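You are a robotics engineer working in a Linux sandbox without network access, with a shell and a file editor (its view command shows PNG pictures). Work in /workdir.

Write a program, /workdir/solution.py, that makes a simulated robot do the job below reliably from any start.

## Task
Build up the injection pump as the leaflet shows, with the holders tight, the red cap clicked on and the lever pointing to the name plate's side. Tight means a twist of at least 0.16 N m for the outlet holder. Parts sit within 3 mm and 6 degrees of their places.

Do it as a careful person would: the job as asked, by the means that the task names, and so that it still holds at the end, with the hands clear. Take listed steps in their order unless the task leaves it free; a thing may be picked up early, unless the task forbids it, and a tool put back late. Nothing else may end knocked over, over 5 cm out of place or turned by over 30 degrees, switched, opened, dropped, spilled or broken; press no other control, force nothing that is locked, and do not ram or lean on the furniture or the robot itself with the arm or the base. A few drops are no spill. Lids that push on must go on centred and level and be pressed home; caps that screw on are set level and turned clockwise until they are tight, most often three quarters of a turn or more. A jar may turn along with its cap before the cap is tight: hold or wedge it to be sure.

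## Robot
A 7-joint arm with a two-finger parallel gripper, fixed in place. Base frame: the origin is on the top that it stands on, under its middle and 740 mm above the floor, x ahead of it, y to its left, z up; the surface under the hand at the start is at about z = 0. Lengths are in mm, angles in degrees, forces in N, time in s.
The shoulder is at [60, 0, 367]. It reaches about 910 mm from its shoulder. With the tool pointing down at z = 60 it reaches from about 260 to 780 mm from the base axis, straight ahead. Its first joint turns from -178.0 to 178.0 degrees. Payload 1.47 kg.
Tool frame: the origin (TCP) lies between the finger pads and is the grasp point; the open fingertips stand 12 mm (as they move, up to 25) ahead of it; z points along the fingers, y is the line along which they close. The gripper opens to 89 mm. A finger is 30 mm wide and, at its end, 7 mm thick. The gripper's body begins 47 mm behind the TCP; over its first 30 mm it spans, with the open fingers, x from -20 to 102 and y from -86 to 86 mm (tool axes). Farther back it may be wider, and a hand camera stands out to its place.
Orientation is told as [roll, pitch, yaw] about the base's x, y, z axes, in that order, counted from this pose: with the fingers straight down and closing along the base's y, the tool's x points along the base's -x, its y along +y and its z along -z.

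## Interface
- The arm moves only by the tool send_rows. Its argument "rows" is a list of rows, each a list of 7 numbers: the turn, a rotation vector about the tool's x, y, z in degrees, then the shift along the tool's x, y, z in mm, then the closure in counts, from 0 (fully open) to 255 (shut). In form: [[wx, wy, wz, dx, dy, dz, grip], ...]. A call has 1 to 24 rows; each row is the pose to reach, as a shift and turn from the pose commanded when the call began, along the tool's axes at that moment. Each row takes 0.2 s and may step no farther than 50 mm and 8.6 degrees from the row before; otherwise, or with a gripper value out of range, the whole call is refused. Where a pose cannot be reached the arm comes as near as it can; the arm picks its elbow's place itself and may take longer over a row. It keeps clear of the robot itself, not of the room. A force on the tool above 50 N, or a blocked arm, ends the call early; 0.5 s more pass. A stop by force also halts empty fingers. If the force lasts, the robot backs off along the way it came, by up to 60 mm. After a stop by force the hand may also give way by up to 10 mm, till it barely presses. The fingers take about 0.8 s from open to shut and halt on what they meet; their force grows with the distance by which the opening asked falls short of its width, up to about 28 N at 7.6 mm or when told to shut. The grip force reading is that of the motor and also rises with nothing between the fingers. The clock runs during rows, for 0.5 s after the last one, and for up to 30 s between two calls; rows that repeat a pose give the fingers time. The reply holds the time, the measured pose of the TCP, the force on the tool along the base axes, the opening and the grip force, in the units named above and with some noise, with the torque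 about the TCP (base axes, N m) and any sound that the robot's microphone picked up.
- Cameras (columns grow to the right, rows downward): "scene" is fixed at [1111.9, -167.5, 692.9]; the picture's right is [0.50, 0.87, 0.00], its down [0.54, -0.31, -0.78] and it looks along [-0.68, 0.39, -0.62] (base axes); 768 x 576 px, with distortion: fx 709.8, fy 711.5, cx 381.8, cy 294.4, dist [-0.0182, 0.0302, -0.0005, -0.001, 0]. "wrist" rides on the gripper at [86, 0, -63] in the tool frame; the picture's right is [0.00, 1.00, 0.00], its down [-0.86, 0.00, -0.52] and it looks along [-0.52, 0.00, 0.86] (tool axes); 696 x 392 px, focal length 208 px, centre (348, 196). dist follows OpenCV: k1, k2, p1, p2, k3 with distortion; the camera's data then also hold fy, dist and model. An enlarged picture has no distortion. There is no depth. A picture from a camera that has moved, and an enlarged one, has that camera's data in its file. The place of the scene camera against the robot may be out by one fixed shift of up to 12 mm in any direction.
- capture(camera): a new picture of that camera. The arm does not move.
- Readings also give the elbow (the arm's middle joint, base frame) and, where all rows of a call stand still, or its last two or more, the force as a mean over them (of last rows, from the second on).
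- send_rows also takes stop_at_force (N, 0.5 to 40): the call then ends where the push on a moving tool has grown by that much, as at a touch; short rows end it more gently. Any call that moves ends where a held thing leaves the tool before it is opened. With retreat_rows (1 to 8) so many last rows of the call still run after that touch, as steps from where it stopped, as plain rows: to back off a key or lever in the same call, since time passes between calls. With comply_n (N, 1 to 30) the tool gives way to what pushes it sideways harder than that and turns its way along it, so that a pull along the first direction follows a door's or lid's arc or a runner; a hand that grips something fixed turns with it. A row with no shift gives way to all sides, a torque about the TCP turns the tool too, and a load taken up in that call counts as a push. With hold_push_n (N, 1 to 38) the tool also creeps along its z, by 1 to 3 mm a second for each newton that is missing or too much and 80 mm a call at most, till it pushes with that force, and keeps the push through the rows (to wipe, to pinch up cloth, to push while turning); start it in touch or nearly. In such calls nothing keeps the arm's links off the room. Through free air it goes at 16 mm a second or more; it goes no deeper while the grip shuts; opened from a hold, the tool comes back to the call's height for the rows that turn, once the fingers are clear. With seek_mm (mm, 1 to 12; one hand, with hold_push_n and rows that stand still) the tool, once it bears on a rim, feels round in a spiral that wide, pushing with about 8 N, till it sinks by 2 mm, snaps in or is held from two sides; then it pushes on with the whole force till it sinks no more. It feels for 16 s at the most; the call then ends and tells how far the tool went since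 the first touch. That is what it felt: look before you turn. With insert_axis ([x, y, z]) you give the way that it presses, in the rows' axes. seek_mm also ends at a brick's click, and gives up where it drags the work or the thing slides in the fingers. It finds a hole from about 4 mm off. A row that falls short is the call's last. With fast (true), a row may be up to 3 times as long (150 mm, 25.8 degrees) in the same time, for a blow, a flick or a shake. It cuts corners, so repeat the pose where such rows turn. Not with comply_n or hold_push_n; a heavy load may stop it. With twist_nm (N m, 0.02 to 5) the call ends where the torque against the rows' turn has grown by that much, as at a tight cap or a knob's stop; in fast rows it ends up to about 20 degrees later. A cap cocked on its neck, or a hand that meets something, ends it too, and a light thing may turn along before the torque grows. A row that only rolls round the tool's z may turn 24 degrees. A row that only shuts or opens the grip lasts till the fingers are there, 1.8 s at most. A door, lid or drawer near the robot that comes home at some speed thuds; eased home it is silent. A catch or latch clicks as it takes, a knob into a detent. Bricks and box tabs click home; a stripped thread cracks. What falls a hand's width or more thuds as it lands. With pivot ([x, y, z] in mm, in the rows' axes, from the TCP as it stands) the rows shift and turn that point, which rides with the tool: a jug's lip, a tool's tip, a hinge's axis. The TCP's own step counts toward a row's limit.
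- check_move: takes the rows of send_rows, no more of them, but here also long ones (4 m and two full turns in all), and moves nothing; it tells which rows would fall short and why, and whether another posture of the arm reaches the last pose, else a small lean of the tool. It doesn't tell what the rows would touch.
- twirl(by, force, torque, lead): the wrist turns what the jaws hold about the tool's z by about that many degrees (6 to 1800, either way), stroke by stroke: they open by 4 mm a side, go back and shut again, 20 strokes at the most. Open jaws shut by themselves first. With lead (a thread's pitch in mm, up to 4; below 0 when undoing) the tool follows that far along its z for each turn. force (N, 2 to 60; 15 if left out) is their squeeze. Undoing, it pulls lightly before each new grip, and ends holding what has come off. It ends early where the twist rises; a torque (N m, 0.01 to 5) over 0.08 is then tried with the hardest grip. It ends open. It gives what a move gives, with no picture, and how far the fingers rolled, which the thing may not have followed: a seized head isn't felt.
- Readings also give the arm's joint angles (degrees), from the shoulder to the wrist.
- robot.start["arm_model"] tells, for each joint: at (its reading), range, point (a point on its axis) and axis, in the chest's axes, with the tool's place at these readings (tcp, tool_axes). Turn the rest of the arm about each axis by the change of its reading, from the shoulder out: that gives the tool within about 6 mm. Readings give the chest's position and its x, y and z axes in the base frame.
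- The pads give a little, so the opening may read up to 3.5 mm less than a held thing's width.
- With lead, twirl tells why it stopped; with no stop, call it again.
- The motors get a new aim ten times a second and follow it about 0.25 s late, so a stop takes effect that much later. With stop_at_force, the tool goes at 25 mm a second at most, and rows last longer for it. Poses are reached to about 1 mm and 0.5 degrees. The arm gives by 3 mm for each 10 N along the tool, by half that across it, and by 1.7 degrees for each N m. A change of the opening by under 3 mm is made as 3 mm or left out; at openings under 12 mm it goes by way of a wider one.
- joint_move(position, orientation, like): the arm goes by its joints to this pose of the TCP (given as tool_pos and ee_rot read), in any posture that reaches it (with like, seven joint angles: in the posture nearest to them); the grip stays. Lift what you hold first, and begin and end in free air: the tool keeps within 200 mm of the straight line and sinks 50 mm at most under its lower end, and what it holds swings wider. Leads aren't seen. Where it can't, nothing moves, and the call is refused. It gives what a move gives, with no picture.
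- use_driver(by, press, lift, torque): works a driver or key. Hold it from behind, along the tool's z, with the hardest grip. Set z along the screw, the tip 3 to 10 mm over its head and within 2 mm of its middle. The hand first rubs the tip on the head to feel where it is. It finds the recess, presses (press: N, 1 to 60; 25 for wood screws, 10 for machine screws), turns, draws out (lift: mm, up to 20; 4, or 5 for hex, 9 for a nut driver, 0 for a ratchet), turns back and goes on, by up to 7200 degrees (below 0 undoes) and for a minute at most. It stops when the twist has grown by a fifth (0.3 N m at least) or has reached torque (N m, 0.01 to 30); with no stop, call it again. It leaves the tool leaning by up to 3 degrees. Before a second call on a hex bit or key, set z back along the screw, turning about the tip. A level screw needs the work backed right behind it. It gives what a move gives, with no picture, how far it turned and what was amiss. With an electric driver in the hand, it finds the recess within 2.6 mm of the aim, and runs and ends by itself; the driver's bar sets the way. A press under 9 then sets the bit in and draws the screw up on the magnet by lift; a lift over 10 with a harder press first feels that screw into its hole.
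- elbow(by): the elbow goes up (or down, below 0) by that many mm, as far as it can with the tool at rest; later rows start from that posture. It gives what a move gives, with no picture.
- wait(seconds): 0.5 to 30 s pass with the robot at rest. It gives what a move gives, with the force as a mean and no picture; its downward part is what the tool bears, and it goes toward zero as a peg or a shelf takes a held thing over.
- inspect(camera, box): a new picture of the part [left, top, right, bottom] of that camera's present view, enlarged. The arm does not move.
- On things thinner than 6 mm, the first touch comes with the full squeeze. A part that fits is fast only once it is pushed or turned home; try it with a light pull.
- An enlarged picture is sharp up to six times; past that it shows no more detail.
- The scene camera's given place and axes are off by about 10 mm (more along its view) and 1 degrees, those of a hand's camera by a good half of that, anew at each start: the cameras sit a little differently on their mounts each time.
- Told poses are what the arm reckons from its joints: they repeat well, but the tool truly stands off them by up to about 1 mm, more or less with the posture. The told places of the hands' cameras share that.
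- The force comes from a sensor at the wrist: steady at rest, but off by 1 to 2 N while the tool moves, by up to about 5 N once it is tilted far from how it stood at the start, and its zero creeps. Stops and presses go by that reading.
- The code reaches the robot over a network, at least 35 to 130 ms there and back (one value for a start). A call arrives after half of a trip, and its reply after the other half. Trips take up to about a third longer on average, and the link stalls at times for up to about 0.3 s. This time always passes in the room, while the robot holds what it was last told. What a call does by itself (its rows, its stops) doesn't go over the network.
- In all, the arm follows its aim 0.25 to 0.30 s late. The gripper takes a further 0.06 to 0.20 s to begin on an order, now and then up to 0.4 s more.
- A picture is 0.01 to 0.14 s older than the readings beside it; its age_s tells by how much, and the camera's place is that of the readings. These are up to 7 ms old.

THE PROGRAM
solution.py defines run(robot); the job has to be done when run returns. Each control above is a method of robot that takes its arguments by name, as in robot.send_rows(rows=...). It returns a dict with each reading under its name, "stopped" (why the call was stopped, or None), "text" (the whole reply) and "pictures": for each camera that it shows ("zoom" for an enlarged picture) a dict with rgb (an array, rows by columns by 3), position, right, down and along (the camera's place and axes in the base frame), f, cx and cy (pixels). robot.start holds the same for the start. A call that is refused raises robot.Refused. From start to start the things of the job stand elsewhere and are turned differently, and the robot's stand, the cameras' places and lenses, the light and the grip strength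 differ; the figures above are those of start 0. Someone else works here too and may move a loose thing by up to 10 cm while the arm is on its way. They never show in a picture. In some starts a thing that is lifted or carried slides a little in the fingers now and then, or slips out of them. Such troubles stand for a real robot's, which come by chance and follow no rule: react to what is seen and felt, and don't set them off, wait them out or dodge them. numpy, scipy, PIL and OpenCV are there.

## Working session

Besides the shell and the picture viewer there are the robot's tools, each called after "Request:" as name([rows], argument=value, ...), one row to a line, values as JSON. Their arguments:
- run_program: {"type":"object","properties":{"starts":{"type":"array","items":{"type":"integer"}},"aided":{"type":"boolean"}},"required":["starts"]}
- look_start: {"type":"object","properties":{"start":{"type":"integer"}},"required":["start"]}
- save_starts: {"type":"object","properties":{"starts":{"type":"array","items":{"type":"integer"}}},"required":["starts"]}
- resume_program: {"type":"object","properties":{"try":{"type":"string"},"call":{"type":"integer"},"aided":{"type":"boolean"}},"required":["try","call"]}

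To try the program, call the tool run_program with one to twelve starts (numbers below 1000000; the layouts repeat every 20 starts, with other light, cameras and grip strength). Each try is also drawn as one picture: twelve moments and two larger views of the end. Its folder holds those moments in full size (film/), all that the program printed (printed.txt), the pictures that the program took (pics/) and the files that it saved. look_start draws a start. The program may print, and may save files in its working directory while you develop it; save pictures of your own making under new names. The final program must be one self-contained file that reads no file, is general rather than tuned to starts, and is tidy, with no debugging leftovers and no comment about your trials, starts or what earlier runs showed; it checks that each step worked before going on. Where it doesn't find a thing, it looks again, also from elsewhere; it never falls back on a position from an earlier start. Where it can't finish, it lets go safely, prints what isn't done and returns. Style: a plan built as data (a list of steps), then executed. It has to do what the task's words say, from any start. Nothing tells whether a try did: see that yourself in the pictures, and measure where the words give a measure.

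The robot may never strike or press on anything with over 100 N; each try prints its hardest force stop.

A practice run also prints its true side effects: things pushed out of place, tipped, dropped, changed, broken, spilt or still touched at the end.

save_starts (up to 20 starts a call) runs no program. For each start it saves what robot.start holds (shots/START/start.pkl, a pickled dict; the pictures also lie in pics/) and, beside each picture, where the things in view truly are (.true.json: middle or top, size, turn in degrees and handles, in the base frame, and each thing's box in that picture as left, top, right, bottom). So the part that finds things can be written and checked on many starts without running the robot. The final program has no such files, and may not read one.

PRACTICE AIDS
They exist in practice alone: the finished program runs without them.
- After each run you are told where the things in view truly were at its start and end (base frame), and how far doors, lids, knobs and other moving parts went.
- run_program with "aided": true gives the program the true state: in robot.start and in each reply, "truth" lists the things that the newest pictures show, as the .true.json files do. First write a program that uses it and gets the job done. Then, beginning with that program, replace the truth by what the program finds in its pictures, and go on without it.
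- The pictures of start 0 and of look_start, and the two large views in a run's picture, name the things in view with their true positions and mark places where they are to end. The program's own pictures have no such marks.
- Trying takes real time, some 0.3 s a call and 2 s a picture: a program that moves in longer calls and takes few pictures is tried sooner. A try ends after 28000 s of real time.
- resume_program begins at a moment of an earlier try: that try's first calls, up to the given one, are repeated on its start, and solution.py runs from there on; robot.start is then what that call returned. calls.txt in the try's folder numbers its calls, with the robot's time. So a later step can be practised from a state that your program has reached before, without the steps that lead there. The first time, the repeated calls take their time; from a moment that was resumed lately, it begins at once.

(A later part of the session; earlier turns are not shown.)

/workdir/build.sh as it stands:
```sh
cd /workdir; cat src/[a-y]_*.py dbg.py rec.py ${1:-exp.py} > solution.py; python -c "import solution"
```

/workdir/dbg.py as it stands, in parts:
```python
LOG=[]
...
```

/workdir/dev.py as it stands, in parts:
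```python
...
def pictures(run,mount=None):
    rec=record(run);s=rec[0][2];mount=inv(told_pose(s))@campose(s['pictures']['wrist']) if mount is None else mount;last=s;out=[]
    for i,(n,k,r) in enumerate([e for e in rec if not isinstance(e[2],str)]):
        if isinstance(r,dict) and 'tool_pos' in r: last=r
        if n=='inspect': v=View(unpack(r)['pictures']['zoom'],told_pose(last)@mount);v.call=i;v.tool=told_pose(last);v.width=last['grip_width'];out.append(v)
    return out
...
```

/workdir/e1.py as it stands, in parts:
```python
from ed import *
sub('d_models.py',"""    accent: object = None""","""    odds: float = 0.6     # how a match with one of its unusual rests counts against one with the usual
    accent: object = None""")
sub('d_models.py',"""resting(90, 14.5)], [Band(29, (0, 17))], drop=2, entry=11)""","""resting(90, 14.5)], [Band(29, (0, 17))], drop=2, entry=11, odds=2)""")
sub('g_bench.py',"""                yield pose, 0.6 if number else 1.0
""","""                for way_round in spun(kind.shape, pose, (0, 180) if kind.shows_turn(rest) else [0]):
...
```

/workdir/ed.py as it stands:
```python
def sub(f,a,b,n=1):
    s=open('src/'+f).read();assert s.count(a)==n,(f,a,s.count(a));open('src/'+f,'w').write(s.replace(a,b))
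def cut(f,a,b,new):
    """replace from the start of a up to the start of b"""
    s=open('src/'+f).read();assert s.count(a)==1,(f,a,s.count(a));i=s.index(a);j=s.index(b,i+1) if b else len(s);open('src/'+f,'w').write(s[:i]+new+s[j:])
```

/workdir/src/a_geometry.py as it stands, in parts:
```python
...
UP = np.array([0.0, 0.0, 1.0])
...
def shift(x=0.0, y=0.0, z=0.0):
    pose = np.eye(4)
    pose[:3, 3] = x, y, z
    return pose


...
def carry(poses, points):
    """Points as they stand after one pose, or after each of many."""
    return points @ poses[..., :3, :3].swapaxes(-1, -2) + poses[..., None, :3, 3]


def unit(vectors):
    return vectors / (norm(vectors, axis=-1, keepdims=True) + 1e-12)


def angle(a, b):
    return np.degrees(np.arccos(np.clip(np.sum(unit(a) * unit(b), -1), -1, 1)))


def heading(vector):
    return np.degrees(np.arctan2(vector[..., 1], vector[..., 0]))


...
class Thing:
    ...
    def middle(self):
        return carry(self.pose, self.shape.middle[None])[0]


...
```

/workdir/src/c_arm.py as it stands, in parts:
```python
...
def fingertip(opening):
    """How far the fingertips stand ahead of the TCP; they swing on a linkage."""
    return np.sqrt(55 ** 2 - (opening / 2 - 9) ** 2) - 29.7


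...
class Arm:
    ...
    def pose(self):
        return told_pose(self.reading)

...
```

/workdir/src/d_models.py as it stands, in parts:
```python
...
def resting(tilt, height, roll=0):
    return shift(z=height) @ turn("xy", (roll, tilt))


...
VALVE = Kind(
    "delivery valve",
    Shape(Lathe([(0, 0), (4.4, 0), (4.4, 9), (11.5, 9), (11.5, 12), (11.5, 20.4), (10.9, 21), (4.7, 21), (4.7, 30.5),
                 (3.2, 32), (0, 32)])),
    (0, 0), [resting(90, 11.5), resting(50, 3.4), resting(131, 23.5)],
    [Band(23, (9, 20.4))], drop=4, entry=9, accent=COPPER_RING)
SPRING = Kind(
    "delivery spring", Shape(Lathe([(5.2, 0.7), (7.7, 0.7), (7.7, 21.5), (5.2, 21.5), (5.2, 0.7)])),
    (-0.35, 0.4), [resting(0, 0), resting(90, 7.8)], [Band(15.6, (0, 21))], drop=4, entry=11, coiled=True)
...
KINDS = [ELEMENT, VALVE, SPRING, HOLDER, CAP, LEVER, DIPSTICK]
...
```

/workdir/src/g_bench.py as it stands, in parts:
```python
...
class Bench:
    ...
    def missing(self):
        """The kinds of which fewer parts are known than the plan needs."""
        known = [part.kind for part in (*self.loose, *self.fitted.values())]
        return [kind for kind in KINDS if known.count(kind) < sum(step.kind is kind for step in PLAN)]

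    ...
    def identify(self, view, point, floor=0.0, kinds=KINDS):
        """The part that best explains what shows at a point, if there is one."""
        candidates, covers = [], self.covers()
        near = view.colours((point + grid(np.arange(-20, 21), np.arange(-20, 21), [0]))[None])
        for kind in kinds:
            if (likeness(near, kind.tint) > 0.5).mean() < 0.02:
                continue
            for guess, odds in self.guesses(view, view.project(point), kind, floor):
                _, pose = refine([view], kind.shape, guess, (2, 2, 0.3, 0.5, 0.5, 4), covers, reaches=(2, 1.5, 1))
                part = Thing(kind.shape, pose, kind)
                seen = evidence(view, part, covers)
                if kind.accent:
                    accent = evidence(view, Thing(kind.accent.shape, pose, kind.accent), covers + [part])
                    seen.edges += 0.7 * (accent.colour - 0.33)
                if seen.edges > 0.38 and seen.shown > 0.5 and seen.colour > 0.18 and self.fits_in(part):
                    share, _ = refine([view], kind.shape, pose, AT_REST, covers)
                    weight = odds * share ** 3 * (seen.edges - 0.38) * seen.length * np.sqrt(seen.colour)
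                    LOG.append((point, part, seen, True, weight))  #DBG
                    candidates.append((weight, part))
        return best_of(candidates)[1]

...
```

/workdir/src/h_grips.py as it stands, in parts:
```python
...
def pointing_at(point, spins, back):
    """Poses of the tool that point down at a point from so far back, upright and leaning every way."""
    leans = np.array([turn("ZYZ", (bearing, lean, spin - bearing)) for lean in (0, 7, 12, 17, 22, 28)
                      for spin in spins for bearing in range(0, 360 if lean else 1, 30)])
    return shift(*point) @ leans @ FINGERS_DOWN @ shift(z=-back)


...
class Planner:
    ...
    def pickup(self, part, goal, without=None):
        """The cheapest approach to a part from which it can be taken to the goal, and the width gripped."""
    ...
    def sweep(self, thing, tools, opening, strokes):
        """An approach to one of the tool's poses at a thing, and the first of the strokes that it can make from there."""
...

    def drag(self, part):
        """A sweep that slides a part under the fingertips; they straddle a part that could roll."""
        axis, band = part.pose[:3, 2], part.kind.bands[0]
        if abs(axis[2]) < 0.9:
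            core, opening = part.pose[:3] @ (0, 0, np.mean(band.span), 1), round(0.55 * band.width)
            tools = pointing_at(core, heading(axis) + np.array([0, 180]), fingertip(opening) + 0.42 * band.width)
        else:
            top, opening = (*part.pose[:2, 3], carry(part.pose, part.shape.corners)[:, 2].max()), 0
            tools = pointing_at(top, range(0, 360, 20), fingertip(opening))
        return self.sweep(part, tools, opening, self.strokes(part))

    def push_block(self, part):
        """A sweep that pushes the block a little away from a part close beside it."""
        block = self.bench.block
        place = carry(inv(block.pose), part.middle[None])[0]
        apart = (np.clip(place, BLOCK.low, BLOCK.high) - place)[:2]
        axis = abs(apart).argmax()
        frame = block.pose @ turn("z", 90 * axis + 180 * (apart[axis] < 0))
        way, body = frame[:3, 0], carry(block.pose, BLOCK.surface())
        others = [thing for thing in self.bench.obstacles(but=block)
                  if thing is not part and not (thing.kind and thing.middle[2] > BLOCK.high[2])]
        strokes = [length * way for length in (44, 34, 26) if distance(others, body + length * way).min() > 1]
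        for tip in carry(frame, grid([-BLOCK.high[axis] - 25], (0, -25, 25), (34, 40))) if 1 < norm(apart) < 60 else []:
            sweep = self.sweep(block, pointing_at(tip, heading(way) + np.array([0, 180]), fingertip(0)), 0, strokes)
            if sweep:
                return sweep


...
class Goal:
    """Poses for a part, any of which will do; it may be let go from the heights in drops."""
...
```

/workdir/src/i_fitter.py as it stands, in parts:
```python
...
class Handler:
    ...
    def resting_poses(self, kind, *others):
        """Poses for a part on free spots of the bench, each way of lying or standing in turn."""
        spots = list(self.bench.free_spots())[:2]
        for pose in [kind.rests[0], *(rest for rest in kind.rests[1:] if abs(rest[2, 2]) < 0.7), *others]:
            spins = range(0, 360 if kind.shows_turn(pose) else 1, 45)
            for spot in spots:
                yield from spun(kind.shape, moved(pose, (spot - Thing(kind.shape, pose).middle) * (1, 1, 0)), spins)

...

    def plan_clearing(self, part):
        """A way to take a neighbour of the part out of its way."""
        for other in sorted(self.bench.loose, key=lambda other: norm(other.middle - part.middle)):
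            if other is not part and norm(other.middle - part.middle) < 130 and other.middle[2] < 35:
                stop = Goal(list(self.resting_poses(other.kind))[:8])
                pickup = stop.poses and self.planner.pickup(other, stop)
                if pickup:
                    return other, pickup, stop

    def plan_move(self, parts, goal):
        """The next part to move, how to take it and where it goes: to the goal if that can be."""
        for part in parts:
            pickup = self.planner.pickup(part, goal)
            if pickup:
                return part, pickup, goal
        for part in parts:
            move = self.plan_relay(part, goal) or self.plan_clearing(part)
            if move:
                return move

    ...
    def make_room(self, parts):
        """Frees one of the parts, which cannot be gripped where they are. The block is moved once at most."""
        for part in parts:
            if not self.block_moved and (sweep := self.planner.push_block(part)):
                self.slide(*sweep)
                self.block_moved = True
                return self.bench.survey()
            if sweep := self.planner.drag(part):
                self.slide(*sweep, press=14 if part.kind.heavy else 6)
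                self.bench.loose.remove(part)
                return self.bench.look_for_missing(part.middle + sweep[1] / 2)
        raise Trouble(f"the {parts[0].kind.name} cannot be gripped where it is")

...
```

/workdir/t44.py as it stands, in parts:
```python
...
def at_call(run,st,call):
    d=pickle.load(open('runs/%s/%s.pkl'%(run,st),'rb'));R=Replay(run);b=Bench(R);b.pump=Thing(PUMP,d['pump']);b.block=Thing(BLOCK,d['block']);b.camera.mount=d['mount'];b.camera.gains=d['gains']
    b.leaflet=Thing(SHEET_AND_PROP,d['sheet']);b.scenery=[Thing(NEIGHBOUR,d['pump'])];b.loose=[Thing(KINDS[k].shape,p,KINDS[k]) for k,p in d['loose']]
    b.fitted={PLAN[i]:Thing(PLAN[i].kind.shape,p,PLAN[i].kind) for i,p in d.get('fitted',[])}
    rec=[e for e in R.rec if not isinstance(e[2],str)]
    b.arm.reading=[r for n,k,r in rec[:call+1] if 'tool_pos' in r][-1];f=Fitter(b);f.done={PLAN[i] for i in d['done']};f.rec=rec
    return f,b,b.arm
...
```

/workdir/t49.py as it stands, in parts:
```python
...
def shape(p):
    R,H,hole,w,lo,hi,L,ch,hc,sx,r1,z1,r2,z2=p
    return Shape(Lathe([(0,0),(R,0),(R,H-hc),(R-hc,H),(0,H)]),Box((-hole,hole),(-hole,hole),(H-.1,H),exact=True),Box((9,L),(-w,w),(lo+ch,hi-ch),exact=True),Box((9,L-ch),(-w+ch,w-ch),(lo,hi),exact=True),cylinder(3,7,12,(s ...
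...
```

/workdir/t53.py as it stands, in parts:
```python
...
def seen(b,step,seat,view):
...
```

```bash
cd /workdir && cat > final.sh <<'EOF'
cd /workdir; python - <<'PY'
import glob,re
parts=[''.join(l for l in open(f) if '#DBG' not in l).strip('\n') for f in sorted(glob.glob('src/[a-y]_*.py'))]
open('solution.py','w').write('\n\n\n'.join(parts)+'\n')
PY
python -c "import solution"; wc solution.py; grep -n -E 'note\(|snap\(|LOG' solution.py; awk 'length>125{print FILENAME": "FNR": "length}' solution.py
EOF
sh final.sh; cat t44.py; cat t74.py; cat t60.py; cat exp_drop.py; cat dbg.py; cat ed.py; cat res.py; ls runs | tail -12
```

```text
 1989 11715 99941 solution.py
solution.py: 1147: 126
solution.py: 1491: 126
from t29 import *
def at_call(run,st,call):
    d=pickle.load(open('runs/%s/%s.pkl'%(run,st),'rb'));R=Replay(run);b=Bench(R);b.pump=Thing(PUMP,d['pump']);b.block=Thing(BLOCK,d['block']);b.camera.mount=d['mount'];b.camera.gains=d['gains']
    b.leaflet=Thing(SHEET_AND_PROP,d['sheet']);b.scenery=[Thing(NEIGHBOUR,d['pump'])];b.loose=[Thing(KINDS[k].shape,p,KINDS[k]) for k,p in d['loose']]
    b.fitted={PLAN[i]:Thing(PLAN[i].kind.shape,p,PLAN[i].kind) for i,p in d.get('fitted',[])}
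    rec=[e for e in R.rec if not isinstance(e[2],str)]
    b.arm.reading=[r for n,k,r in rec[:call+1] if 'tool_pos' in r][-1];f=Fitter(b);f.done={PLAN[i] for i in d['done']};f.rec=rec
    return f,b,b.arm
if __name__=='__main__':
  for st,call in (('state527',528),('state556',557)):
    f,b,a=at_call('026_start137',st,call);step=PLAN[13];kind=CAP;part=[p for p in b.loose if p.kind is CAP][0]
    ap,w=f.planner.pickup(part,Goal([b.pump.pose@step.seat],sorted({0,kind.drop/2,kind.drop}),kind.entry+22))
    ends=np.array([a.posture,ap.posture]);print(ends.round(),a.body_room(ends),a.link_room(ends),ap.above[:3,3],a.pose[:3,3])
    for route in a.routes(ap.posture):
        legs=list(zip([ends[0]]+route,route));print(np.array([a.leg_room(*l,ends) for l in legs]),end=' ')
    print()
from t44 import *
import sys
for run,st,c,kind in (('040_start403','state615',615,SPRING),('040_start405','state283',283,VALVE)):
    f,b,a=at_call(run,st,c);P=f.planner
    part=[p for p in b.loose if p.kind is kind][0];body=carry(part.pose,part.shape.surface())
    print(run,part.middle,part.pose[:3,2],'pump frame',carry(inv(b.pump.pose),part.middle[None]),(inv(b.pump.pose)@part.pose)[:3,2],'leaflet frame',carry(inv(b.leaflet.pose@inv(SHEET_LEAN)),part.middle[None]))
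    print('  gaps',[(getattr(o.kind,'name','fixed'),round(float(distance([o],body,100).min()))) for o in b.obstacles(but=part) if distance([o],body,100).min()<80])
    t0=time.time();st=P.strokes(part);print('  strokes',len(st),np.array(st[:4]).round().tolist(),time.time()-t0)
    axis, band = part.pose[:3, 2], part.kind.bands[0]
    core, opening = part.pose[:3] @ (0, 0, np.mean(band.span), 1), round(0.55 * band.width)
    tools = pointing_at(core, heading(axis) + np.array([0, 180]), fingertip(opening) + 0.42 * band.width)
    g=P.gaps(tools,opening,opening,LIFT,b.obstacles(but=part));print('  drag tools',len(tools),(g.min(0)>1.2).sum(),(g[0]>1.2).sum(),(a.room(moved(tools,-4*UP),opening,b.obstacles(but=part))>1.5).sum())
    print('  clearing',f.plan_clearing(part) is not None)
from t44 import *
P=np.array([551,362,11.])
for run,st,cs in (('034_start313','bench',(4,8,12,16,19,22)),('033_start313','state391',(254,281,367,370,385,857))):
    f,b,a=at_call(run,st,1);V={v.call:v for v in pictures(run,b.camera.mount)}
    for c in cs:
        a.reading=[r for n,k,r in f.rec[:c+1] if 'tool_pos' in r][-1];v=V[c];v.image*=b.camera.gains.astype(np.float32);LOG.clear();t0=time.time()
        part=b.identify(v,P+(4,3,0));print(c,part and (part.kind.name,part.middle.round(1),part.pose[:3,2].round(2)),[('%.0f'%angle(p.pose[:3,2],UP),'e%.2f'%s.edges,bool(clear)) for pt,p,s,clear,w in LOG if p.kind is VALVE],'%.1f'%(time.time()-t0))
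b.loose.append(Thing(VALVE.shape,moved(turn('z',69)@shift(z=11.5)@turn('y',90),(551-16*.358,362-16*.934,0)),VALVE));part=b.loose[-1];print(part.middle)
step=PLAN[5];goal=Goal([b.pump.pose@step.seat],[0,2,4],31);t0=time.time();m=f.plan_move([part],goal);print(m and (m[1][0].cost,m[2] is goal),time.time()-t0)
for fn in (f.planner.push_block,f.planner.drag): t0=time.time();s=fn(part);print(s and s[1],time.time()-t0)
_run=run
def run(robot):
    robot=Recorder(robot);NOTE.update(f=open('log.txt','w'),robot=robot)
    rng=np.random.default_rng(int(abs(robot.start['tool_pos'][0])*100+robot.start['pictures']['scene']['rgb'].sum()%1000));old=Arm.swing;st=dict(seen=set(),k=None)
    olds=Fitter.insert
    def insert(self,step,goal):
        st['k']=step not in st['seen'] and rng.uniform()<DROP.get(step.kind.name.split()[-1],0);st['seen'].add(step);return olds(self,step,goal)
    def swing(self,start,end,target=None):
        if self.held and st['k']:
            st['k']=False;old(self,start,start+(end-start)*rng.uniform(.05,.95));note('DROP',self.held.kind.name,self.pose[:3,3].round())
            self.grip(self.width+12);self.grip(0);raise Trouble('test drop')
        return old(self,start,end,target)
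    Arm.swing=swing;Fitter.insert=insert
    _run(robot)
DROP=dict(element=.35,valve=.35,spring=.35,holder=.25,lever=.6,cap=.6,dipstick=.6)
LOG=[]
NOTE={'f':None,'robot':None}
def note(*a):
    r=NOTE['robot'];line=('%4d '%r.n if r else '')+' '.join(map(str,a))
    if NOTE['f']: NOTE['f'].write(line+'\n');NOTE['f'].flush()
    else: print(line)
def snap(f):
    import pickle
    b=f.bench;r=NOTE['robot']
    if r is None: return
    pickle.dump(dict(mount=b.camera.mount,gains=b.camera.gains,pump=b.pump.pose,block=b.block.pose if b.block else None,sheet=b.leaflet.pose,loose=[(KINDS.index(p.kind),p.pose) for p in b.loose],
      fitted=[(PLAN.index(s),t.pose) for s,t in b.fitted.items()],done=[PLAN.index(s) for s in f.done],opening=f.arm.opening),open('state%d.pkl'%r.n,'wb'))
    import os,shutil
    if not os.path.exists('bench.pkl'): shutil.copy('state%d.pkl'%r.n,'bench.pkl');note('loose',len(b.loose))
def revive(robot,first,d):
    now=robot.start;first['pictures']['wrist']['rgb']=np.zeros((392,696,3),np.uint8);robot.start=first
    robot=Recorder(robot);NOTE.update(f=open('log.txt','w'),robot=robot)
    b=Bench(robot);b.arm.reading=robot.wait(seconds=.5);b.pump=Thing(PUMP,d['pump']);b.block=Thing(BLOCK,d['block']);b.camera.mount=d['mount'];b.camera.gains=d['gains']
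    b.leaflet=Thing(SHEET_AND_PROP,d['sheet']);b.scenery=[Thing(NEIGHBOUR,d['pump'])];b.loose=[Thing(KINDS[k].shape,p,KINDS[k]) for k,p in d['loose']]
    b.fitted={PLAN[i]:Thing(PLAN[i].kind.shape,p,PLAN[i].kind) for i,p in d.get('fitted',[])};b.arm.opening=d.get('opening',0)
    f=Fitter(b);f.done={PLAN[i] for i in d.get('done',[])};_pk.dump(d,open('bench.pkl','wb'));return f
def sub(f,a,b,n=1):
    s=open('src/'+f).read();assert s.count(a)==n,(f,a,s.count(a));open('src/'+f,'w').write(s.replace(a,b))
def cut(f,a,b,new):
    """replace from the start of a up to the start of b"""
    s=open('src/'+f).read();assert s.count(a)==1,(f,a,s.count(a));i=s.index(a);j=s.index(b,i+1) if b else len(s);open('src/'+f,'w').write(s[:i]+new+s[j:])
"""python res.py RUN STATEFILE [body.py] -> builds solution.py that resumes with that state"""
import pickle,sys,os,glob
run,st=sys.argv[1:3];first=pickle.load(open('runs/%s/record.pkl'%run,'rb'))[2]
first={k:v for k,v in first.items() if k!='text'};first['pictures']={'wrist':{k:v for k,v in first['pictures']['wrist'].items() if k!='rgb'}}
d=pickle.load(open('runs/%s/%s.pkl'%(run,st),'rb'))
body=open(sys.argv[3]).read() if len(sys.argv)>3 else "    f.work();print('done',len(f.done))\n"
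open('exp2.py','w').write('def run(robot):\n    f=revive(robot,*_pk.loads(%r));b=f.bench;a=f.arm;robot=a.robot\n'%pickle.dumps((first,d))+body)
os.system('sh build.sh exp2.py')
034_start313
035_start313
036_start308
037_start308
038_start308
039_start313
040_start400
040_start401
040_start402
040_start403
040_start404
040_start405
```

```bash
cd /workdir && sh build.sh && cat t29.py && cat t43.py && cat rd.py && cat rec.py exp.py && for r in 400 402; do echo == $r; grep -n -E 'DROP|TROUBLE|examine|measure 0\.[0-4]|take del' runs/040_start$r/log.txt | cut -c1-170 | head -40; done
```

```text
from t27 import *
def views_at(run,calls):
    d=pickle.load(open('runs/%s/bench.pkl'%run,'rb'));V=pictures(run,d['mount']);return [[v for v in V if v.call==c][0] for c in calls]
def calls(run,name,what):
    out=[];on=False
    for l in open('runs/%s/log.txt'%run):
        w=l.split()
        if w[1]=='take': on=name in l
        if on and w[1]==what: out.append(int(w[0]))
    return out
if __name__=='__main__':
  ims=[]
  for run,name,what in (('020_start9','lever','measure'),('020_start9','lever','load'),('020_start17','lever','load'),('020_start9','lever','seated'),('020_start16','spring','load'),('020_start11','spring','load')):
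    v,=views_at(run,calls(run,name,what)[:1]);ims.append((255*(v.image[...,::-1].clip(0,255)/255)**.6).astype(np.uint8))
  sheet(ims,3,k=.9)
from t29 import *
def show(items,cols,k=1):
    ims=[];C={}
    for run,c in items:
        if run not in C: C[run]=pictures(run)
        v=[v for v in C[run] if v.call==c][0];im=(255*(v.image[...,::-1].clip(0,255)/255)**.7).astype(np.uint8).copy()
        cv2.putText(im,'%s %d'%(run[4:],c),(5,20),0,.6,(0,255,255),2);ims.append(im)
    sheet(ims,cols,k=k)
if __name__=='__main__':
    a=sys.argv[1:];items=[]
    for w in a:
        if '_' in w: run=w
        else: items.append((run,int(w)))
    show(items,3 if len(items)>4 else 2,k=.66 if len(items)>4 else .9)
import pickle,sys,numpy as np
def load(run):
    rec=[];f=open('runs/%s/record.pkl'%run,'rb')
    try:
        while True: rec.append(pickle.load(f))
    except EOFError: pass
    return [e for e in rec if not isinstance(e[2],str)]
def line(i,e):
    n,k,r=e
    return '%d %s %s pos%s F%s w%s %s %s'%(i,n,{a:b for a,b in k.items() if a not in('rows','position','orientation','like','box','camera')},r.get('tool_pos'),r.get('contact_force'),r.get('grip_width'),(r.get('stopped') or '')[:110],r.get('heard') or '')
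if __name__=='__main__':
    rec=load(sys.argv[1])
    if len(sys.argv)>2:
        for i in range(int(sys.argv[2]),int(sys.argv[3])+1): print(line(i,rec[i]))
    else:
        for i,e in enumerate(rec):
            s=e[2].get('stopped')
            if s and not any(w in s for w in('twist','sank')): print(line(i,e))

import pickle as _pk, time as _tm
class Recorder:
    def __init__(s,robot):
        s.r=robot; s.start=robot.start; s.Refused=robot.Refused; s.f=open('record.pkl','wb'); s.n=0; s.put('start',{},robot.start)
    def put(s,name,k,r):
        if isinstance(r,dict):
            r=dict(r); r['pictures']={c:dict(p,rgb=cv2.imencode('.png',p['rgb'])[1]) for c,p in (r.get('pictures') or {}).items()}
        _pk.dump((name,k,r),s.f); s.f.flush()
    def __getattr__(s,name):
        def f(**k):
            pass
            try: r=getattr(s.r,name)(**k)
            except s.Refused as e: s.put(name,k,str(e)); raise
            s.n+=1; s.put(name,k,r); return r
        return f
np.set_printoptions(precision=2,suppress=True,linewidth=170)
_run=run
def run(robot):
    robot=Recorder(robot);NOTE.update(f=open('log.txt','w'),robot=robot)
    _run(robot)
== 400
8:  79 examine pumping element [754. 206.  26.] 0 -> ('pumping element', '0', array([-0.3, -0.1, -0. ]))
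9:  82 examine dipstick [735. 415.  40.] 0 -> None
10:  85 examine lever [759. 370.   5.] 176 -> ('lever', '176', array([-12.9,  15.1,  -0. ]))
11:  88 examine outlet holder [517. 408.  16.] 96 -> ('outlet holder', '97', array([ 0.7,  0.1, -0. ]))
12:  91 examine pumping element [609.  71.  26.] 0 -> ('pumping element', '0', array([ 0.1, -0.2, -0.1]))
13:  94 examine outlet holder [407.  44.  16.] 97 -> ('outlet holder', '96', array([ 0.1, -0. , -0.1]))
14:  97 examine pumping element [440. 223.  26.] 0 -> ('pumping element', '0', array([-0.1,  0.3, -0.1]))
15: 100 examine red cap [444. 427.   9.] 0 -> ('red cap', '0', array([-0.6,  0.1, -0.1]))
16: 103 examine outlet holder [310. 201.  16.] 96 -> ('outlet holder', '96', array([ 0.7, -0.5, -0.2]))
17: 106 examine lever [194. 123.   8.] 0 -> ('lever', '0', array([-0.6,  0.4,  0.1]))
20: 173 examine dipstick [753. 391.   8.] 94 -> ('dipstick', '94', array([-2.1,  1.1, -0. ]))
27: 188 DROP pumping element [400. 262. 186.]
28: 190 TROUBLE test drop
41: 223 examine pumping element [432. 107.  26.] 180 -> ('pumping element', '82', array([  2.4, -18.2, -16.6]))
57: 262 DROP pumping element [395. 345. 200.]
58: 264 TROUBLE test drop
73: 298 examine pumping element [421. 478.   9.] 82 -> ('pumping element', '82', array([ 0.5, -0.1, -0. ]))
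90: 345 TROUBLE the part did not come up with the hand
91: 351 examine lever [439.  91.   9.] 90 -> ('lever', '90', array([ 0.4, -3. ,  0. ]))
94: 398 examine dipstick [751. 392.   8.] 94 -> ('dipstick', '94', array([-0.2, -0.3, -0. ]))
95: 401 examine outlet holder [517. 408.  16.] 97 -> ('outlet holder', '97', array([ 0.5,  0.5, -0. ]))
96: 404 examine pumping element [434.  90.   9.] 82 -> ('pumping element', '82', array([-0.3, -0.1, -0. ]))
97: 407 examine outlet holder [406.  43.  16.] 97 -> ('outlet holder', '96', array([ 0.1,  0. , -0.1]))
98: 410 examine red cap [444. 427.   9.] 0 -> ('red cap', '0', array([-0.,  0., -0.]))
99: 414 examine lever [193. 122.   8.] 0 -> ('lever', '0', array([-0.1,  0.1,  0. ]))
100: 417 examine outlet holder [311. 202.  16.] 96 -> ('outlet holder', '96', array([ 0.4, -0.6, -0.2]))
106: 430 TROUBLE the arm was stopped on its way: the held thing left the tool; the commanded pose is now the measured one
107: 438 examine pumping element [393. 149.   9.] 82 -> ('pumping element', '82', array([ 0.1,  0.1, -0. ]))
119: 460 take delivery valve [590. 324.  53.] direct cost 4.1 tilt 0/0 w23
123: 470 DROP delivery valve [323. 340. 184.]
124: 472 TROUBLE test drop
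145: 553 examine dipstick [751. 392.   8.] 94 -> ('dipstick', '94', array([ 0.5, -0.3, -0. ]))
146: 556 examine outlet holder [517. 408.  16.] 96 -> ('outlet holder', '97', array([0.5, 0.6, 0. ]))
147: 559 examine outlet holder [405.  43.  16.] 97 -> ('outlet holder', '96', array([ 0.4, -0.6, -0.1]))
148: 562 examine red cap [444. 427.   9.] 0 -> ('red cap', '0', array([-0.6, -0.1, -0.1]))
149: 565 examine delivery valve [173. 452.  13.] 131 -> ('delivery valve', '131', array([ 1.3,  0.5, -0. ]))
150: 569 examine lever [193. 122.   8.] 0 -> ('lever', '0', array([-0.3,  0.1,  0.1]))
151: 572 examine outlet holder [311. 202.  16.] 96 -> ('outlet holder', '96', array([ 0.6, -0.4, -0.2]))
153: 572 take delivery valve [640. 324.  53.] direct cost 4.0 tilt 0/0 w23
163: 597 take delivery valve [690. 324.  53.] direct cost 4.1 tilt 0/0 w23
== 402
8:  80 examine dipstick [763. 271.   8.] 93 -> ('dipstick', '94', array([-0.2,  0.7, -0. ]))
9:  83 examine pumping element [639. 414.  26.] 0 -> ('pumping element', '0', array([-1.2, -0.5, -0.1]))
10:  86 examine pumping element [616.  90.  26.] 0 -> ('pumping element', '0', array([-0.4, -0.7, -0.1]))
11:  89 examine outlet holder [725. 113.  16.] 96 -> ('outlet holder', '97', array([0.1, 0. , 0. ]))
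12:  92 examine outlet holder [508. 140.  16.] 96 -> ('outlet holder', '96', array([-0.2, -0.2, -0. ]))
13:  95 examine red cap [552. 228.   9.] 0 -> ('red cap', '0', array([-0.1,  0.4, -0.1]))
14:  98 examine outlet holder [448. 131.  16.] 96 -> ('outlet holder', '96', array([ 0.1,  0.1, -0. ]))
15: 101 examine pumping element [443. 433.  26.] 0 -> ('pumping element', '0', array([-0.5, -0.2, -0. ]))
16: 104 examine lever [338. 208.   8.] 0 -> ('lever', '0', array([-0.2,  0.2, -0. ]))
23: 120 TROUBLE the arm was stopped on its way: the held thing left the tool; the commanded pose is now the measured one
38: 196 examine dipstick [763. 271.   8.] 93 -> ('dipstick', '94', array([-0.6,  0.8,  0. ]))
39: 199 examine pumping element [639. 413.  26.] 0 -> ('pumping element', '0', array([-1.2, -0.3, -0. ]))
40: 202 examine pumping element [616.  89.  26.] 0 -> ('pumping element', '0', array([-0.4, -0.6, -0.1]))
41: 205 examine outlet holder [725. 113.  16.] 96 -> ('outlet holder', '97', array([-0.6,  0.7,  0. ]))
42: 208 examine outlet holder [508. 141.  16.] 97 -> ('outlet holder', '96', array([ 0. , -0.4, -0. ]))
43: 211 examine red cap [552. 228.   9.] 0 -> ('red cap', '0', array([-0.1,  1. , -0. ]))
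44: 214 examine pumping element [458. 188.   9.] 82 -> ('lever', '90', array([-0.8,  6.7, -0.6]))
45: 217 examine outlet holder [448. 130.  16.] 96 -> ('outlet holder', '96', array([ 0.3,  0.4, -0.2]))
46: 220 examine lever [338. 208.   8.] 0 -> ('lever', '0', array([-0.8,  0.1, -0. ]))
47: 228 examine pumping element [642. 393.  72.] 180 -> None
71: 277 TROUBLE no pumping element is to be seen
90: 355 examine dipstick [762. 271.   8.] 94 -> ('dipstick', '94', array([ 0.1,  0.3, -0. ]))
91: 358 examine outlet holder [725. 113.  16.] 96 -> ('outlet holder', '97', array([ 0.1,  0.6, -0.1]))
92: 361 examine outlet holder [508. 140.  16.] 96 -> ('outlet holder', '97', array([-0.4,  0.6, -0.1]))
93: 364 examine red cap [553. 228.   9.] 0 -> ('red cap', '0', array([-1. ,  0.3, -0. ]))
94: 367 examine pumping element [459. 188.   9.] 82 -> ('pumping element', '82', array([-0.4,  0.2,  0.1]))
95: 370 examine outlet holder [449. 131.  16.] 96 -> ('outlet holder', '96', array([-0.4, -0. , -0. ]))
96: 373 examine lever [337. 207.   8.] 0 -> ('lever', '0', array([-0.3,  0.5, -0. ]))
102: 384 DROP pumping element [427. 292. 208.]
103: 386 TROUBLE test drop
122: 465 examine dipstick [762. 271.   8.] 93 -> ('dipstick', '94', array([ 0.7,  0.4, -0. ]))
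123: 468 examine outlet holder [725. 113.  16.] 96 -> ('outlet holder', '97', array([ 0.1,  0.9, -0. ]))
124: 471 examine outlet holder [508. 140.  16.] 97 -> ('outlet holder', '97', array([-0.7,  0.3, -0. ]))
125: 474 examine red cap [552. 228.   9.] 0 -> ('red cap', '0', array([-0.5,  0.4, -0.1]))
126: 477 examine outlet holder [448. 130.  16.] 96 -> ('outlet holder', '96', array([ 0.2,  0.1, -0. ]))
127: 480 examine pumping element [310. 414.   9.] 82 -> ('pumping element', '82', array([-1.4, -0.1, -0.1]))
128: 483 examine lever [338. 208.   8.] 0 -> ('lever', '0', array([-0.4,  0.5,  0. ]))
142: 511 take delivery valve [620. 317.  53.] direct cost 4.0 tilt 0/0 w23
152: 536 take delivery valve [670. 315.  53.] direct cost 4.1 tilt 0/0 w23
156: 551 DROP delivery valve [618. 338. 163.]
```

```bash
cd /workdir && cat t27.py | head -40; for r in 400 402; do echo == $r; awk '$1>545' runs/040_start$r/log.txt | grep -E 'DROP|TROUBLE|examine del|-> None|measure 0\.[0-4]|take del|mark' | cut -c1-150 | head -24; ls runs/040_start$r | tr '\n' ' '; done; python rd.py 040_start400 338 346 | cut -c1-260
```

```text
from dev import *
def restore(run):
    d=pickle.load(open('runs/%s/bench.pkl'%run,'rb'));b=Bench(Replay(run));b.pump=Thing(PUMP,d['pump']);b.block=Thing(BLOCK,d['block']);b.camera.mount=d['mount']
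    b.scenery=[Thing(SHEET_AND_PROP,d['sheet']),Thing(NEIGHBOUR,d['pump'])];b.loose=[Thing(KINDS[k].shape,p,KINDS[k]) for k,p in d['loose']]
    V=pictures(run,d['mount'])
    for v in V: v.image=(v.image*d['gains']).astype(np.float32)
    return b,V
if __name__=='__main__':
  ims=[]
  for run,pt in (('018_start3',(239,-363,10)),('018_start6',(642,-51,26))):
    b,V=restore(run);pt=np.array(pt,float);b.loose=[p for p in b.loose if norm(p.middle-pt)>12]
    for v in V:
        if 42<v.call<80 and v.shows(pt[None],30)[0]:
            setpose(b,v);LOG.clear();r=b.identify(v,pt);print(run,v.call,'slant %.0f'%angle(v.eye-pt,UP),[('%s %.0f e%.2f l%.0f c%.2f w%.0f'%(p.kind.name[-5:],angle(p.pose[:3,2],UP),s.edges,s.length,s.colour,w)) for _,p,s,c,w in LOG])
            u=v.project(pt).astype(int);im=overlay(v,[r] if r else [],k=3);im=np.pad(im,((200,200),(200,200),(0,0)));ims.append(im[3*u[1]+50:3*u[1]+350,3*u[0]+50:3*u[0]+350])
  sheet(ims,6)
== 400
 565 examine delivery valve [173. 452.  13.] 131 -> ('delivery valve', '131', array([ 1.3,  0.5, -0. ]))
 572 take delivery valve [640. 324.  53.] direct cost 4.0 tilt 0/0 w23
 597 take delivery valve [690. 324.  53.] direct cost 4.1 tilt 0/0 w23
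 610 DROP delivery valve [628. 362. 166.]
 612 TROUBLE test drop
 623 examine delivery valve [635. 366.  60.] 50 -> ('delivery valve', '50', array([-8.7,  0.2,  0. ]))
 623 take delivery valve [626. 366.  60.] direct cost 4.5 tilt 35/15 w23
 627 measure 0.19 [ 1.78 -0.08  1.97 -2.87 -0.01  2.42]
 636 examine delivery valve [635. 365.  60.] 50 -> ('delivery valve', '50', array([-8.8,  0.6, -0. ]))
 636 take delivery valve [626. 366.  60.] direct cost 4.5 tilt 35/15 w23
 640 measure 0.20 [ 1.68  0.03  1.96 -1.61 -0.03  1.34]
 649 examine delivery valve [635. 366.  60.] 50 -> ('delivery valve', '50', array([-9. ,  0.2, -0. ]))
 649 take delivery valve [626. 366.  60.] direct cost 4.5 tilt 35/15 w23
 653 measure 0.23 [ 1.58  0.49  1.91 -0.53 -0.08  0.53]
 662 examine delivery valve [635. 366.  60.] 50 -> ('delivery valve', '50', array([-8.7,  0.7, -0. ]))
 662 take delivery valve [626. 366.  60.] direct cost 4.5 tilt 35/15 w23
 666 measure 0.21 [ 1.71 -0.42  2.02 -3.67 -0.04  3.03]
 675 examine delivery valve [636. 365.  60.] 50 -> ('delivery valve', '50', array([-9.3,  0.8, -0. ]))
 675 take delivery valve [626. 366.  60.] direct cost 4.5 tilt 35/15 w23
 679 measure 0.21 [ 1.67  0.52  1.92  0.25 -0.06 -0.19]
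 688 examine delivery valve [635. 365.  60.] 50 -> ('delivery valve', '50', array([-8.5,  0.4,  0. ]))
 688 take delivery valve [627. 366.  60.] direct cost 4.5 tilt 35/15 w23
 692 measure 0.16 [ 1.7  -0.6   1.97 -3.32 -0.04  2.76]
 701 examine delivery valve [635. 365.  60.] 50 -> ('delivery valve', '50', array([-9.1,  0.7, -0. ]))
bench.pkl calls.txt film film.png log.txt pics printed.txt record.pkl solution.py state1045.pkl state1253.pkl state1461.pkl state173.pkl state223.pkl state251.pkl state298.pkl state324.pkl state417.pkl state438.pkl state460.pkl state572.pkl state597.pkl state623.pkl state837.pkl == 402
 551 DROP delivery valve [618. 338. 163.]
 553 TROUBLE test drop
 564 examine delivery valve [618. 343.  60.] 50 -> ('delivery valve', '50', array([  0.7, -12.1,  -0.1]))
 564 take delivery valve [619. 331.  60.] direct cost 4.5 tilt 35/15 w23
 568 measure 0.34 [ 1.4  -0.07  1.66  3.65  0.01 -3.  ]
 643 examine delivery valve [612. 340.  59.] 131 -> ('delivery valve', '50', array([3.9, 2.2, 0.7]))
 643 take delivery valve [615. 342.  60.] direct cost 4.4 tilt 35/15 w23
 647 measure 0.23 [ 2.02  0.73  2.37 -0.43  0.08  0.46]
 656 examine delivery valve [611. 339.  59.] 131 -> ('delivery valve', '50', array([4.1, 2.9, 0.7]))
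 656 take delivery valve [616. 342.  60.] direct cost 4.4 tilt 35/15 w23
 660 measure 0.25 [ 1.54  1.84  1.87  2.08 -0.03 -1.71]
 669 examine delivery valve [613. 340.  60.] 50 -> ('delivery valve', '50', array([ 1. ,  1.6, -0. ]))
 669 take delivery valve [614. 341.  60.] direct cost 4.5 tilt 35/15 w23
 673 measure 0.27 [ 1.88  2.15  2.29  3.08 -0.08 -2.58]
 682 examine delivery valve [611. 339.  59.] 131 -> ('delivery valve', '50', array([4.2, 2.5, 0.7]))
 682 take delivery valve [615. 341.  60.] direct cost 4.5 tilt 35/15 w23
 686 measure 0.22 [ 1.64  1.64  2.05  3.09 -0.01 -2.59]
 695 examine delivery valve [611. 339.  59.] 131 -> ('delivery valve', '50', array([3.3, 2.6, 0.7]))
 695 take delivery valve [615. 342.  60.] direct cost 4.5 tilt 35/15 w23
 699 measure 0.26 [ 1.83  2.04  2.48  3.42 -0.11 -2.84]
 708 examine delivery valve [612. 341.  59.] 131 -> ('delivery valve', '50', array([2.5, 1.4, 0.7]))
 708 take delivery valve [614. 342.  60.] direct cost 4.5 tilt 35/15 w23
 712 measure 0.22 [ 2.4   0.99  2.75  0.86  0.   -0.78]
 721 examine delivery valve [612. 341.  59.] 131 -> ('delivery valve', '50', array([2.8, 0.8, 0.7]))
bench.pkl calls.txt film film.png log.txt pics printed.txt record.pkl solution.py state104.pkl state1113.pkl state1246.pkl state1379.pkl state1649.pkl state228.pkl state253.pkl state277.pkl state373.pkl state483.pkl state511.pkl state536.pkl state564.pkl state763.pkl state847.pkl state980.pkl 338 send_rows {'stop_at_force': 10} pos[440.6, 88.4, 34.2] F[0.8, -0.9, 0.0] w21.2  
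339 send_rows {} pos[440.4, 87.4, 34.6] F[0.8, -0.6, 0.2] w21.2  
340 send_rows {} pos[439.3, 87.9, 34.2] F[0.8, -0.7, 0.1] w21.2  
341 send_rows {} pos[440.7, 88.4, 34.2] F[0.7, -0.7, 0.2] w21.2  
342 send_rows {} pos[440.6, 88.4, 34.2] F[0.5, -0.4, 0.4] w16.0  
343 send_rows {'stop_at_force': 25, 'comply_n': 3} pos[444.5, 87.8, 49.6] F[0.9, -0.6, 0.1] w0.0 stopped in row 3: the held thing left the tool; the commanded pose is now the measured one 
344 send_rows {} pos[444.5, 87.7, 49.6] F[0.9, -0.6, 0.1] w20.8  
345 send_rows {} pos[461.8, 87.5, 117.4] F[0.8, -0.5, 0.0] w20.8  
346 joint_move {} pos[468.9, 149.8, 346.9] F[0.4, -0.3, 0.0] w20.8  
```

```bash
cd /workdir && cat t68.py; echo; cat t69.py; echo; cat dev.py | head -70
```

```text
from t44 import *
import sys
out=[]
runs=sorted(glob.glob('runs/028_*')+glob.glob('runs/033_*'))[int(sys.argv[1])::2]
for run in runs:
    run=run.split('/')[1];f,b,a=at_call(run,'bench',1);parts=list(b.loose)
    last=min(int(p.split('state')[1][:-4]) for p in glob.glob('runs/%s/state*.pkl'%run))
    first=[int(l.split()[0]) for l in open('runs/%s/log.txt'%run) if ' block ' in l][0]
    V=[v for v in pictures(run,b.camera.mount) if first<v.call<=last]
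    for v in V: v.image*=b.camera.gains.astype(np.float32)
    for part in parts:
        if part.middle[2]>46: continue
        b.loose=[p for p in parts if p is not part]
        vs=[v for v in V if v.shows(part.middle[None],60)[0] and not hidden(part.middle[None]+10*UP,v.eye,[b.pump,b.block,STAND,b.leaflet],200)[0]]
        near=[v for v in vs if v.scale(part.middle)>2.5];far=[v for v in vs if v.scale(part.middle)<2.5]
        cen=lambda v:norm(v.project(part.middle)-v.size/2)
        for v in [min(x,key=cen) for x in (near,far) if x]:
            a.reading=[r for n,k,r in f.rec[:v.call+1] if 'tool_pos' in r][-1];LOG.clear();b.identify(v,part.middle+(2,-2,0));H=[]
            for pt,p,s,clear,w in LOG:
                if w>0 and clear and s.shown>.5 and s.colour>.18:
                    ok=p.kind is part.kind and norm(p.middle-part.middle)<4 and angle(p.pose[:3,2],part.pose[:3,2])<12
                    H.append((bool(ok),p.kind.name,round(angle(p.pose[:3,2],UP)),s.edges,s.length,s.colour,w,refine([v],p.shape,p.pose,(2,2,.3,.5,.5,4),b.covers(),reaches=(1,))[0],refine([v],p.shape,p.pose,(1,1,.5,.5,.5,2),b.covers())[0]))
            out.append((run,v.call,v.scale(part.middle),part.kind.name,H))
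    pickle.dump(out,open('my/hyp%s.pkl'%sys.argv[1],'wb'))

import pickle,numpy as np
R=pickle.load(open('my/hyp0.pkl','rb'))+pickle.load(open('my/hyp1.pkl','rb'));print(len(R),len({r[0] for r in R}))
for col in (7,8):
  for pw in (0,1,2,3):
    res={}
    for run,c,sc,name,H in R:
        k='near' if sc>2.5 else 'far';d=res.setdefault(k,dict(n=0,none=0,wrong=0,m=[]))
        d['n']+=1
        good=[h[6]*h[col]**pw for h in H if h[0]];bad=[h[6]*h[col]**pw for h in H if not h[0]]
        if not good: d['none']+=1;continue
        if bad:
            d['m'].append(max(good)/max(max(bad),1e-9));d['wrong']+=max(bad)>max(good)
    print(col,pw,{k:(d['n'],d['none'],int(d['wrong']),np.sort(d['m'])[:5].round(2).tolist()) for k,d in res.items()})
for run,c,sc,name,H in R:
    good=[h for h in H if h[0]];bad=[h for h in H if not h[0]]
    if not good: print('none',run,c,'%.1f'%sc,name,[(h[1],h[2],round(float(h[6]))) for h in bad][:3])
    elif bad and max(h[6]*h[8]**2 for h in bad)>.8*max(h[6]*h[8]**2 for h in good): print('close',run,c,'%.1f'%sc,name,[(h[0],h[1][-6:],h[2],round(float(h[6])),round(h[8],2)) for h in sorted(H,key=lambda h:-h[6])[:3]])

import pickle,time,json,glob,os,sys
for f in sorted(glob.glob('/workdir/src/[a-y]_*.py')): exec(compile(open(f).read(),f,'exec'))
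np.set_printoptions(precision=2,suppress=True,linewidth=190)
exec(open('/workdir/dbg.py').read())
def campose(p): T=shift(*p['position']);T[:3,:3]=np.array([p['right'],p['down'],p['along']]).T;return T
def overlay(view,things,exact=False,k=1,im=None):
    im=cv2.resize(view.image[...,::-1].clip(0,255).astype(np.uint8),None,fx=k,fy=k,interpolation=cv2.INTER_CUBIC) if im is None else im
    for t in things:
        _,px,_=view.outline(t.shape,t.pose,max(1.2,4/k/view.scale(t.middle)),exact)
        for u in px:
            if abs(u).max()<5000: cv2.circle(im,tuple(np.round(((u+.5)*k-.5)*16).astype(int).tolist()),10,(0,255,0),-1,cv2.LINE_AA,4)
    return im
def sheet(ims,cols,out='/workdir/my/a.png',k=1):
    h=max(i.shape[0] for i in ims);w=max(i.shape[1] for i in ims)
    ims=[np.pad(i,((0,h-i.shape[0]),(0,w-i.shape[1]),(0,0))) for i in ims]
    while len(ims)%cols: ims.append(0*ims[0])
    cv2.imwrite(out,cv2.resize(np.vstack([np.hstack(ims[i:i+cols]) for i in range(0,len(ims),cols)]),None,fx=k,fy=k,interpolation=cv2.INTER_AREA))
MOUNT0=np.eye(4);MOUNT0[:3,:3]=np.array([[0,1,0],[-.8556,0,-.5176],[-.5176,0,.8556]]).T;MOUNT0[:3,3]=86,0,-63
def oldview(f):
    p=pickle.load(open(f,'rb'));return View(p,told_pose(p)@MOUNT0@twist([3.269,0.784,8.275,-0.181,0.322,0.099]))
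def truth(i):
    T=json.load(open('/workdir/shots/%d/pics/000_scene.true.json'%(i%20)))['things']
    for t in json.load(open('/workdir/shots/%d/pics/000_wrist.true.json'%(i%20)))['things']:
        if not any(u['name']==t['name'] and norm(np.subtract(u['centre'],t['centre']))<3 for u in T): T.append(t)
    return T
def trueblock(i):
    T=truth(i);V=[t for t in T if 'valve' in t['name']];c=np.mean([t['centre'] for t in V],0);assert len(V)==3
    return shift(*c[:2])@turn('z',V[0]['yaw'])@shift(0,-25)
def record(run):
    f=open(glob.glob('/workdir/runs/%s*/record.pkl'%run)[0],'rb');out=[]
    while True:
        try: out.append(pickle.load(f))
        except EOFError: break
    for n,k,r in out:
        if isinstance(r,dict):
            for p in r['pictures'].values(): p['png']=p.pop('rgb')
    return out
def unpack(r): return dict(r,pictures={c:dict(p,rgb=cv2.imdecode(p['png'],1)) for c,p in r['pictures'].items()})
class End(BaseException): pass
class Replay:
    class Refused(Exception): pass
    def __init__(s,run,stop=10**9): s.rec=record(run); s.start=unpack(s.rec[0][2]); s.n=0; s.stop=stop
    def __getattr__(s,name):
        def f(**k):
            s.n+=1
            if s.n>=min(len(s.rec),s.stop): raise End()
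            n,_,r=s.rec[s.n]
            if n!=name: raise End('diverged at %d: %s for %s'%(s.n,name,n))
            if isinstance(r,str): raise s.Refused(r)
            return unpack(r)
        return f
def pictures(run,mount=None):
    rec=record(run);s=rec[0][2];mount=inv(told_pose(s))@campose(s['pictures']['wrist']) if mount is None else mount;last=s;out=[]
    for i,(n,k,r) in enumerate([e for e in rec if not isinstance(e[2],str)]):
        if isinstance(r,dict) and 'tool_pos' in r: last=r
        if n=='inspect': v=View(unpack(r)['pictures']['zoom'],told_pose(last)@mount);v.call=i;v.tool=told_pose(last);v.width=last['grip_width'];out.append(v)
    return out
NAMES={'pumping element':ELEMENT,'delivery valve':VALVE,'delivery spring':SPRING,'outlet holder':HOLDER,'breather cap':CAP,'speed lever':LEVER,'dipstick':DIPSTICK}
def setpose(b,v): b.arm.reading=dict(b.arm.reading,tool_pos=v.tool[:3,3],ee_rot=Rotation.from_matrix((v.tool@FINGERS_DOWN)[:3,:3]).as_euler('xyz',degrees=True),grip_width=v.width)
def compare(parts,i):
    T=[t for t in truth(i) if t['name'] in NAMES];out=[];left=list(parts);worst=0
    for t in T:
        c=[p for p in left if p.kind is NAMES[t['name']] and norm(p.middle-t['centre'])<8]
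        if c: left.remove(c[0]);worst=max(worst,norm(c[0].middle-t['centre']))
        else: out.append('MISS %s %s'%(t['name'],t['centre']))
    return out+['EXTRA %s %s tilt %.0f'%(p.kind.name,p.middle.round(),angle(p.pose[:3,2],UP)) for p in left]+['worst %.1f'%worst]
def truepump(i):
    """nominal pump pose from the block and the known stand offsets"""
    B=trueblock(i);yaw=np.degrees(np.arctan2(B[1,0],B[0,0]));return B,yaw
```

```bash
cd /workdir && cp -r src src_040 && cat > e2.py <<'EOF'
from ed import *
sub('d_models.py','''    (0, 0), [resting(90, 11.5), resting(50, 3.4), resting(131, 23.5)],
''','''    (0, 0), [resting(90, 11.5), resting(50, 3.4), resting(131, 23.5), resting(0, 0), resting(180, 32)],
''')
sub('g_bench.py','''                    seen.edges += 0.7 * (accent.colour - 0.33)
''','''                    seen.edges += 0.7 * (accent.colour - 0.33) * norm(np.cross(pose[:3, 2], unit(view.eye - point))) ** 2
''')
sub('g_bench.py','''                    weight = odds * share ** 3 * (seen.edges - 0.38) * seen.length * np.sqrt(seen.colour)
''','''                    weight = odds * share ** 3 * (seen.edges - 0.38) * seen.length * np.sqrt(seen.colour)
                    weight *= 1 if kind in self.missing() else 0.4
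''')
cut('h_grips.py','''    def drag(self, part):''','''    def push_block''','''    def drag(self, part):
        """A sweep that slides a part under the fingertips; they straddle a part that could roll."""
        axis, band, strokes = part.pose[:3, 2], part.kind.bands[0], self.strokes(part)
        if abs(axis[2]) < 0.9:
            spot, opening = part.pose[:3] @ (0, 0, np.mean(band.span), 1), round(0.55 * band.width)
            tools = pointing_at(spot, heading(axis) + np.array([0, 180]), fingertip(opening) + 0.42 * band.width)
        else:
            spot, opening = (*part.pose[:2, 3], carry(part.pose, part.shape.corners)[:, 2].max()), 0
            tools = pointing_at(spot, range(0, 360, 20), fingertip(opening))
        for aside in ([0], [-7, 7], [-13, 13]):
            if sweep := self.sweep(part, np.vstack([tools @ shift(x) for x in aside]), opening, strokes):
                return sweep

''')
cut('i_fitter.py','''    def plan_clearing(self, part):''','''    def plan_move''','''    def neighbours(self, part):
        """The other parts that lie near it on the bench, the nearest first."""
        others = sorted(self.bench.loose, key=lambda other: norm(other.middle - part.middle))[1:]
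        return [other for other in others if norm(other.middle - part.middle) < 130 and other.middle[2] < 35]

    def plan_clearing(self, part):
        """A way to take a neighbour of the part out of its way."""
        for other in self.neighbours(part):
            stop = Goal(list(self.resting_poses(other.kind))[:8])
            if pickup := stop.poses and self.planner.pickup(other, stop):
                return other, pickup, stop

''')
sub('i_fitter.py','''        """Frees one of the parts, which cannot be gripped where they are. The block is moved once at most."""
        for part in parts:
''','''        """Slides one of the parts, which cannot be gripped where they are, or what hems it in.

        The block is moved once at most.
        """
        for part in parts + self.neighbours(parts[0]):
''')
EOF
python e2.py; cat > t75.py <<'EOF'
from t44 import *
for run,st,c,kind in (('040_start403','state615',615,SPRING),('040_start405','state283',283,VALVE)):
    f,b,a=at_call(run,st,c);P=f.planner
    part=[p for p in b.loose if p.kind is kind][0]
    for p in [part]+f.neighbours(part):
        t0=time.time();s=P.drag(p);print(run,p.kind.name,p.middle.round(),s and (s[1].round(),(inv(p.pose)@s[0].tool)[:3,3].round(),angle(s[0].tool[:3,2],-UP)),'%.1f'%(time.time()-t0))
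EOF
OMP_NUM_THREADS=1 python t75.py & cat > t76.py <<'EOF'
from t44 import *
def test(run,st,cs,P,floor,kinds=KINDS,drop=20):
    f,b,a=at_call(run,st,1);V={v.call:v for v in pictures(run,b.camera.mount)};P=np.array(P,float)
    b.loose=[p for p in b.loose if norm(p.middle-P)>drop]
    for c in cs:
        a.reading=[r for n,k,r in f.rec[:c+1] if 'tool_pos' in r][-1];v=V[c];v.image*=b.camera.gains.astype(np.float32);LOG.clear();t0=time.time()
        part=b.identify(v,P,floor,kinds);print(run[4:],c,'slant %.0f'%angle(v.eye-P,UP),part and (part.kind.name,part.middle.round(1),'%.0f'%angle(part.pose[:3,2],UP)),['%s %.0f e%.2f w%.1f'%(p.kind.name[-5:],angle(p.pose[:3,2],UP),s.edges,w) for pt,p,s,clear,w in sorted(LOG,key=lambda l:-l[4])[:4]],'%.1f'%(time.time()-t0))
    return V
if __name__=='__main__':
    V=test('040_start400','state623',(620,623,627,633,636),(632,366,62),46)
    V=test('040_start402','state564',(561,564,568,640,643),(614,340,62),46)
    V=test('040_start402','state228',(214,),(458,188,9),0)
    V=test('040_start400','state417',(351,),(437,91,9),0)
EOF
OMP_NUM_THREADS=1 python t76.py 2>&1 | cut -c1-250; wait
```

```text
040_start403 delivery spring [ 449. -411.    8.] (array([-36., -18.,   0.]), array([-32.,   4.,  16.]), np.float64(7.000000000933344)) 3.6
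040_start405 delivery valve [447. 363.  14.] None 3.8
040_start405 outlet holder [462. 390.  16.] (array([ 66., -22.,   0.]), array([-39.,   4.,  13.]), np.float64(7.0000000009333965)) 4.8
```

```bash
cd /workdir && OMP_NUM_THREADS=1 python t76.py 2>&1 | cut -c1-250 | tail
```

```text
(no output)
```

```bash
cd /workdir && wc t76.py; OMP_NUM_THREADS=1 python t76.py; echo rc $?
```

```text
  13   51 1021 t76.py
rc 137bash: 11016 Killed                     OMP_NUM_THREADS=1 python t76.py
```

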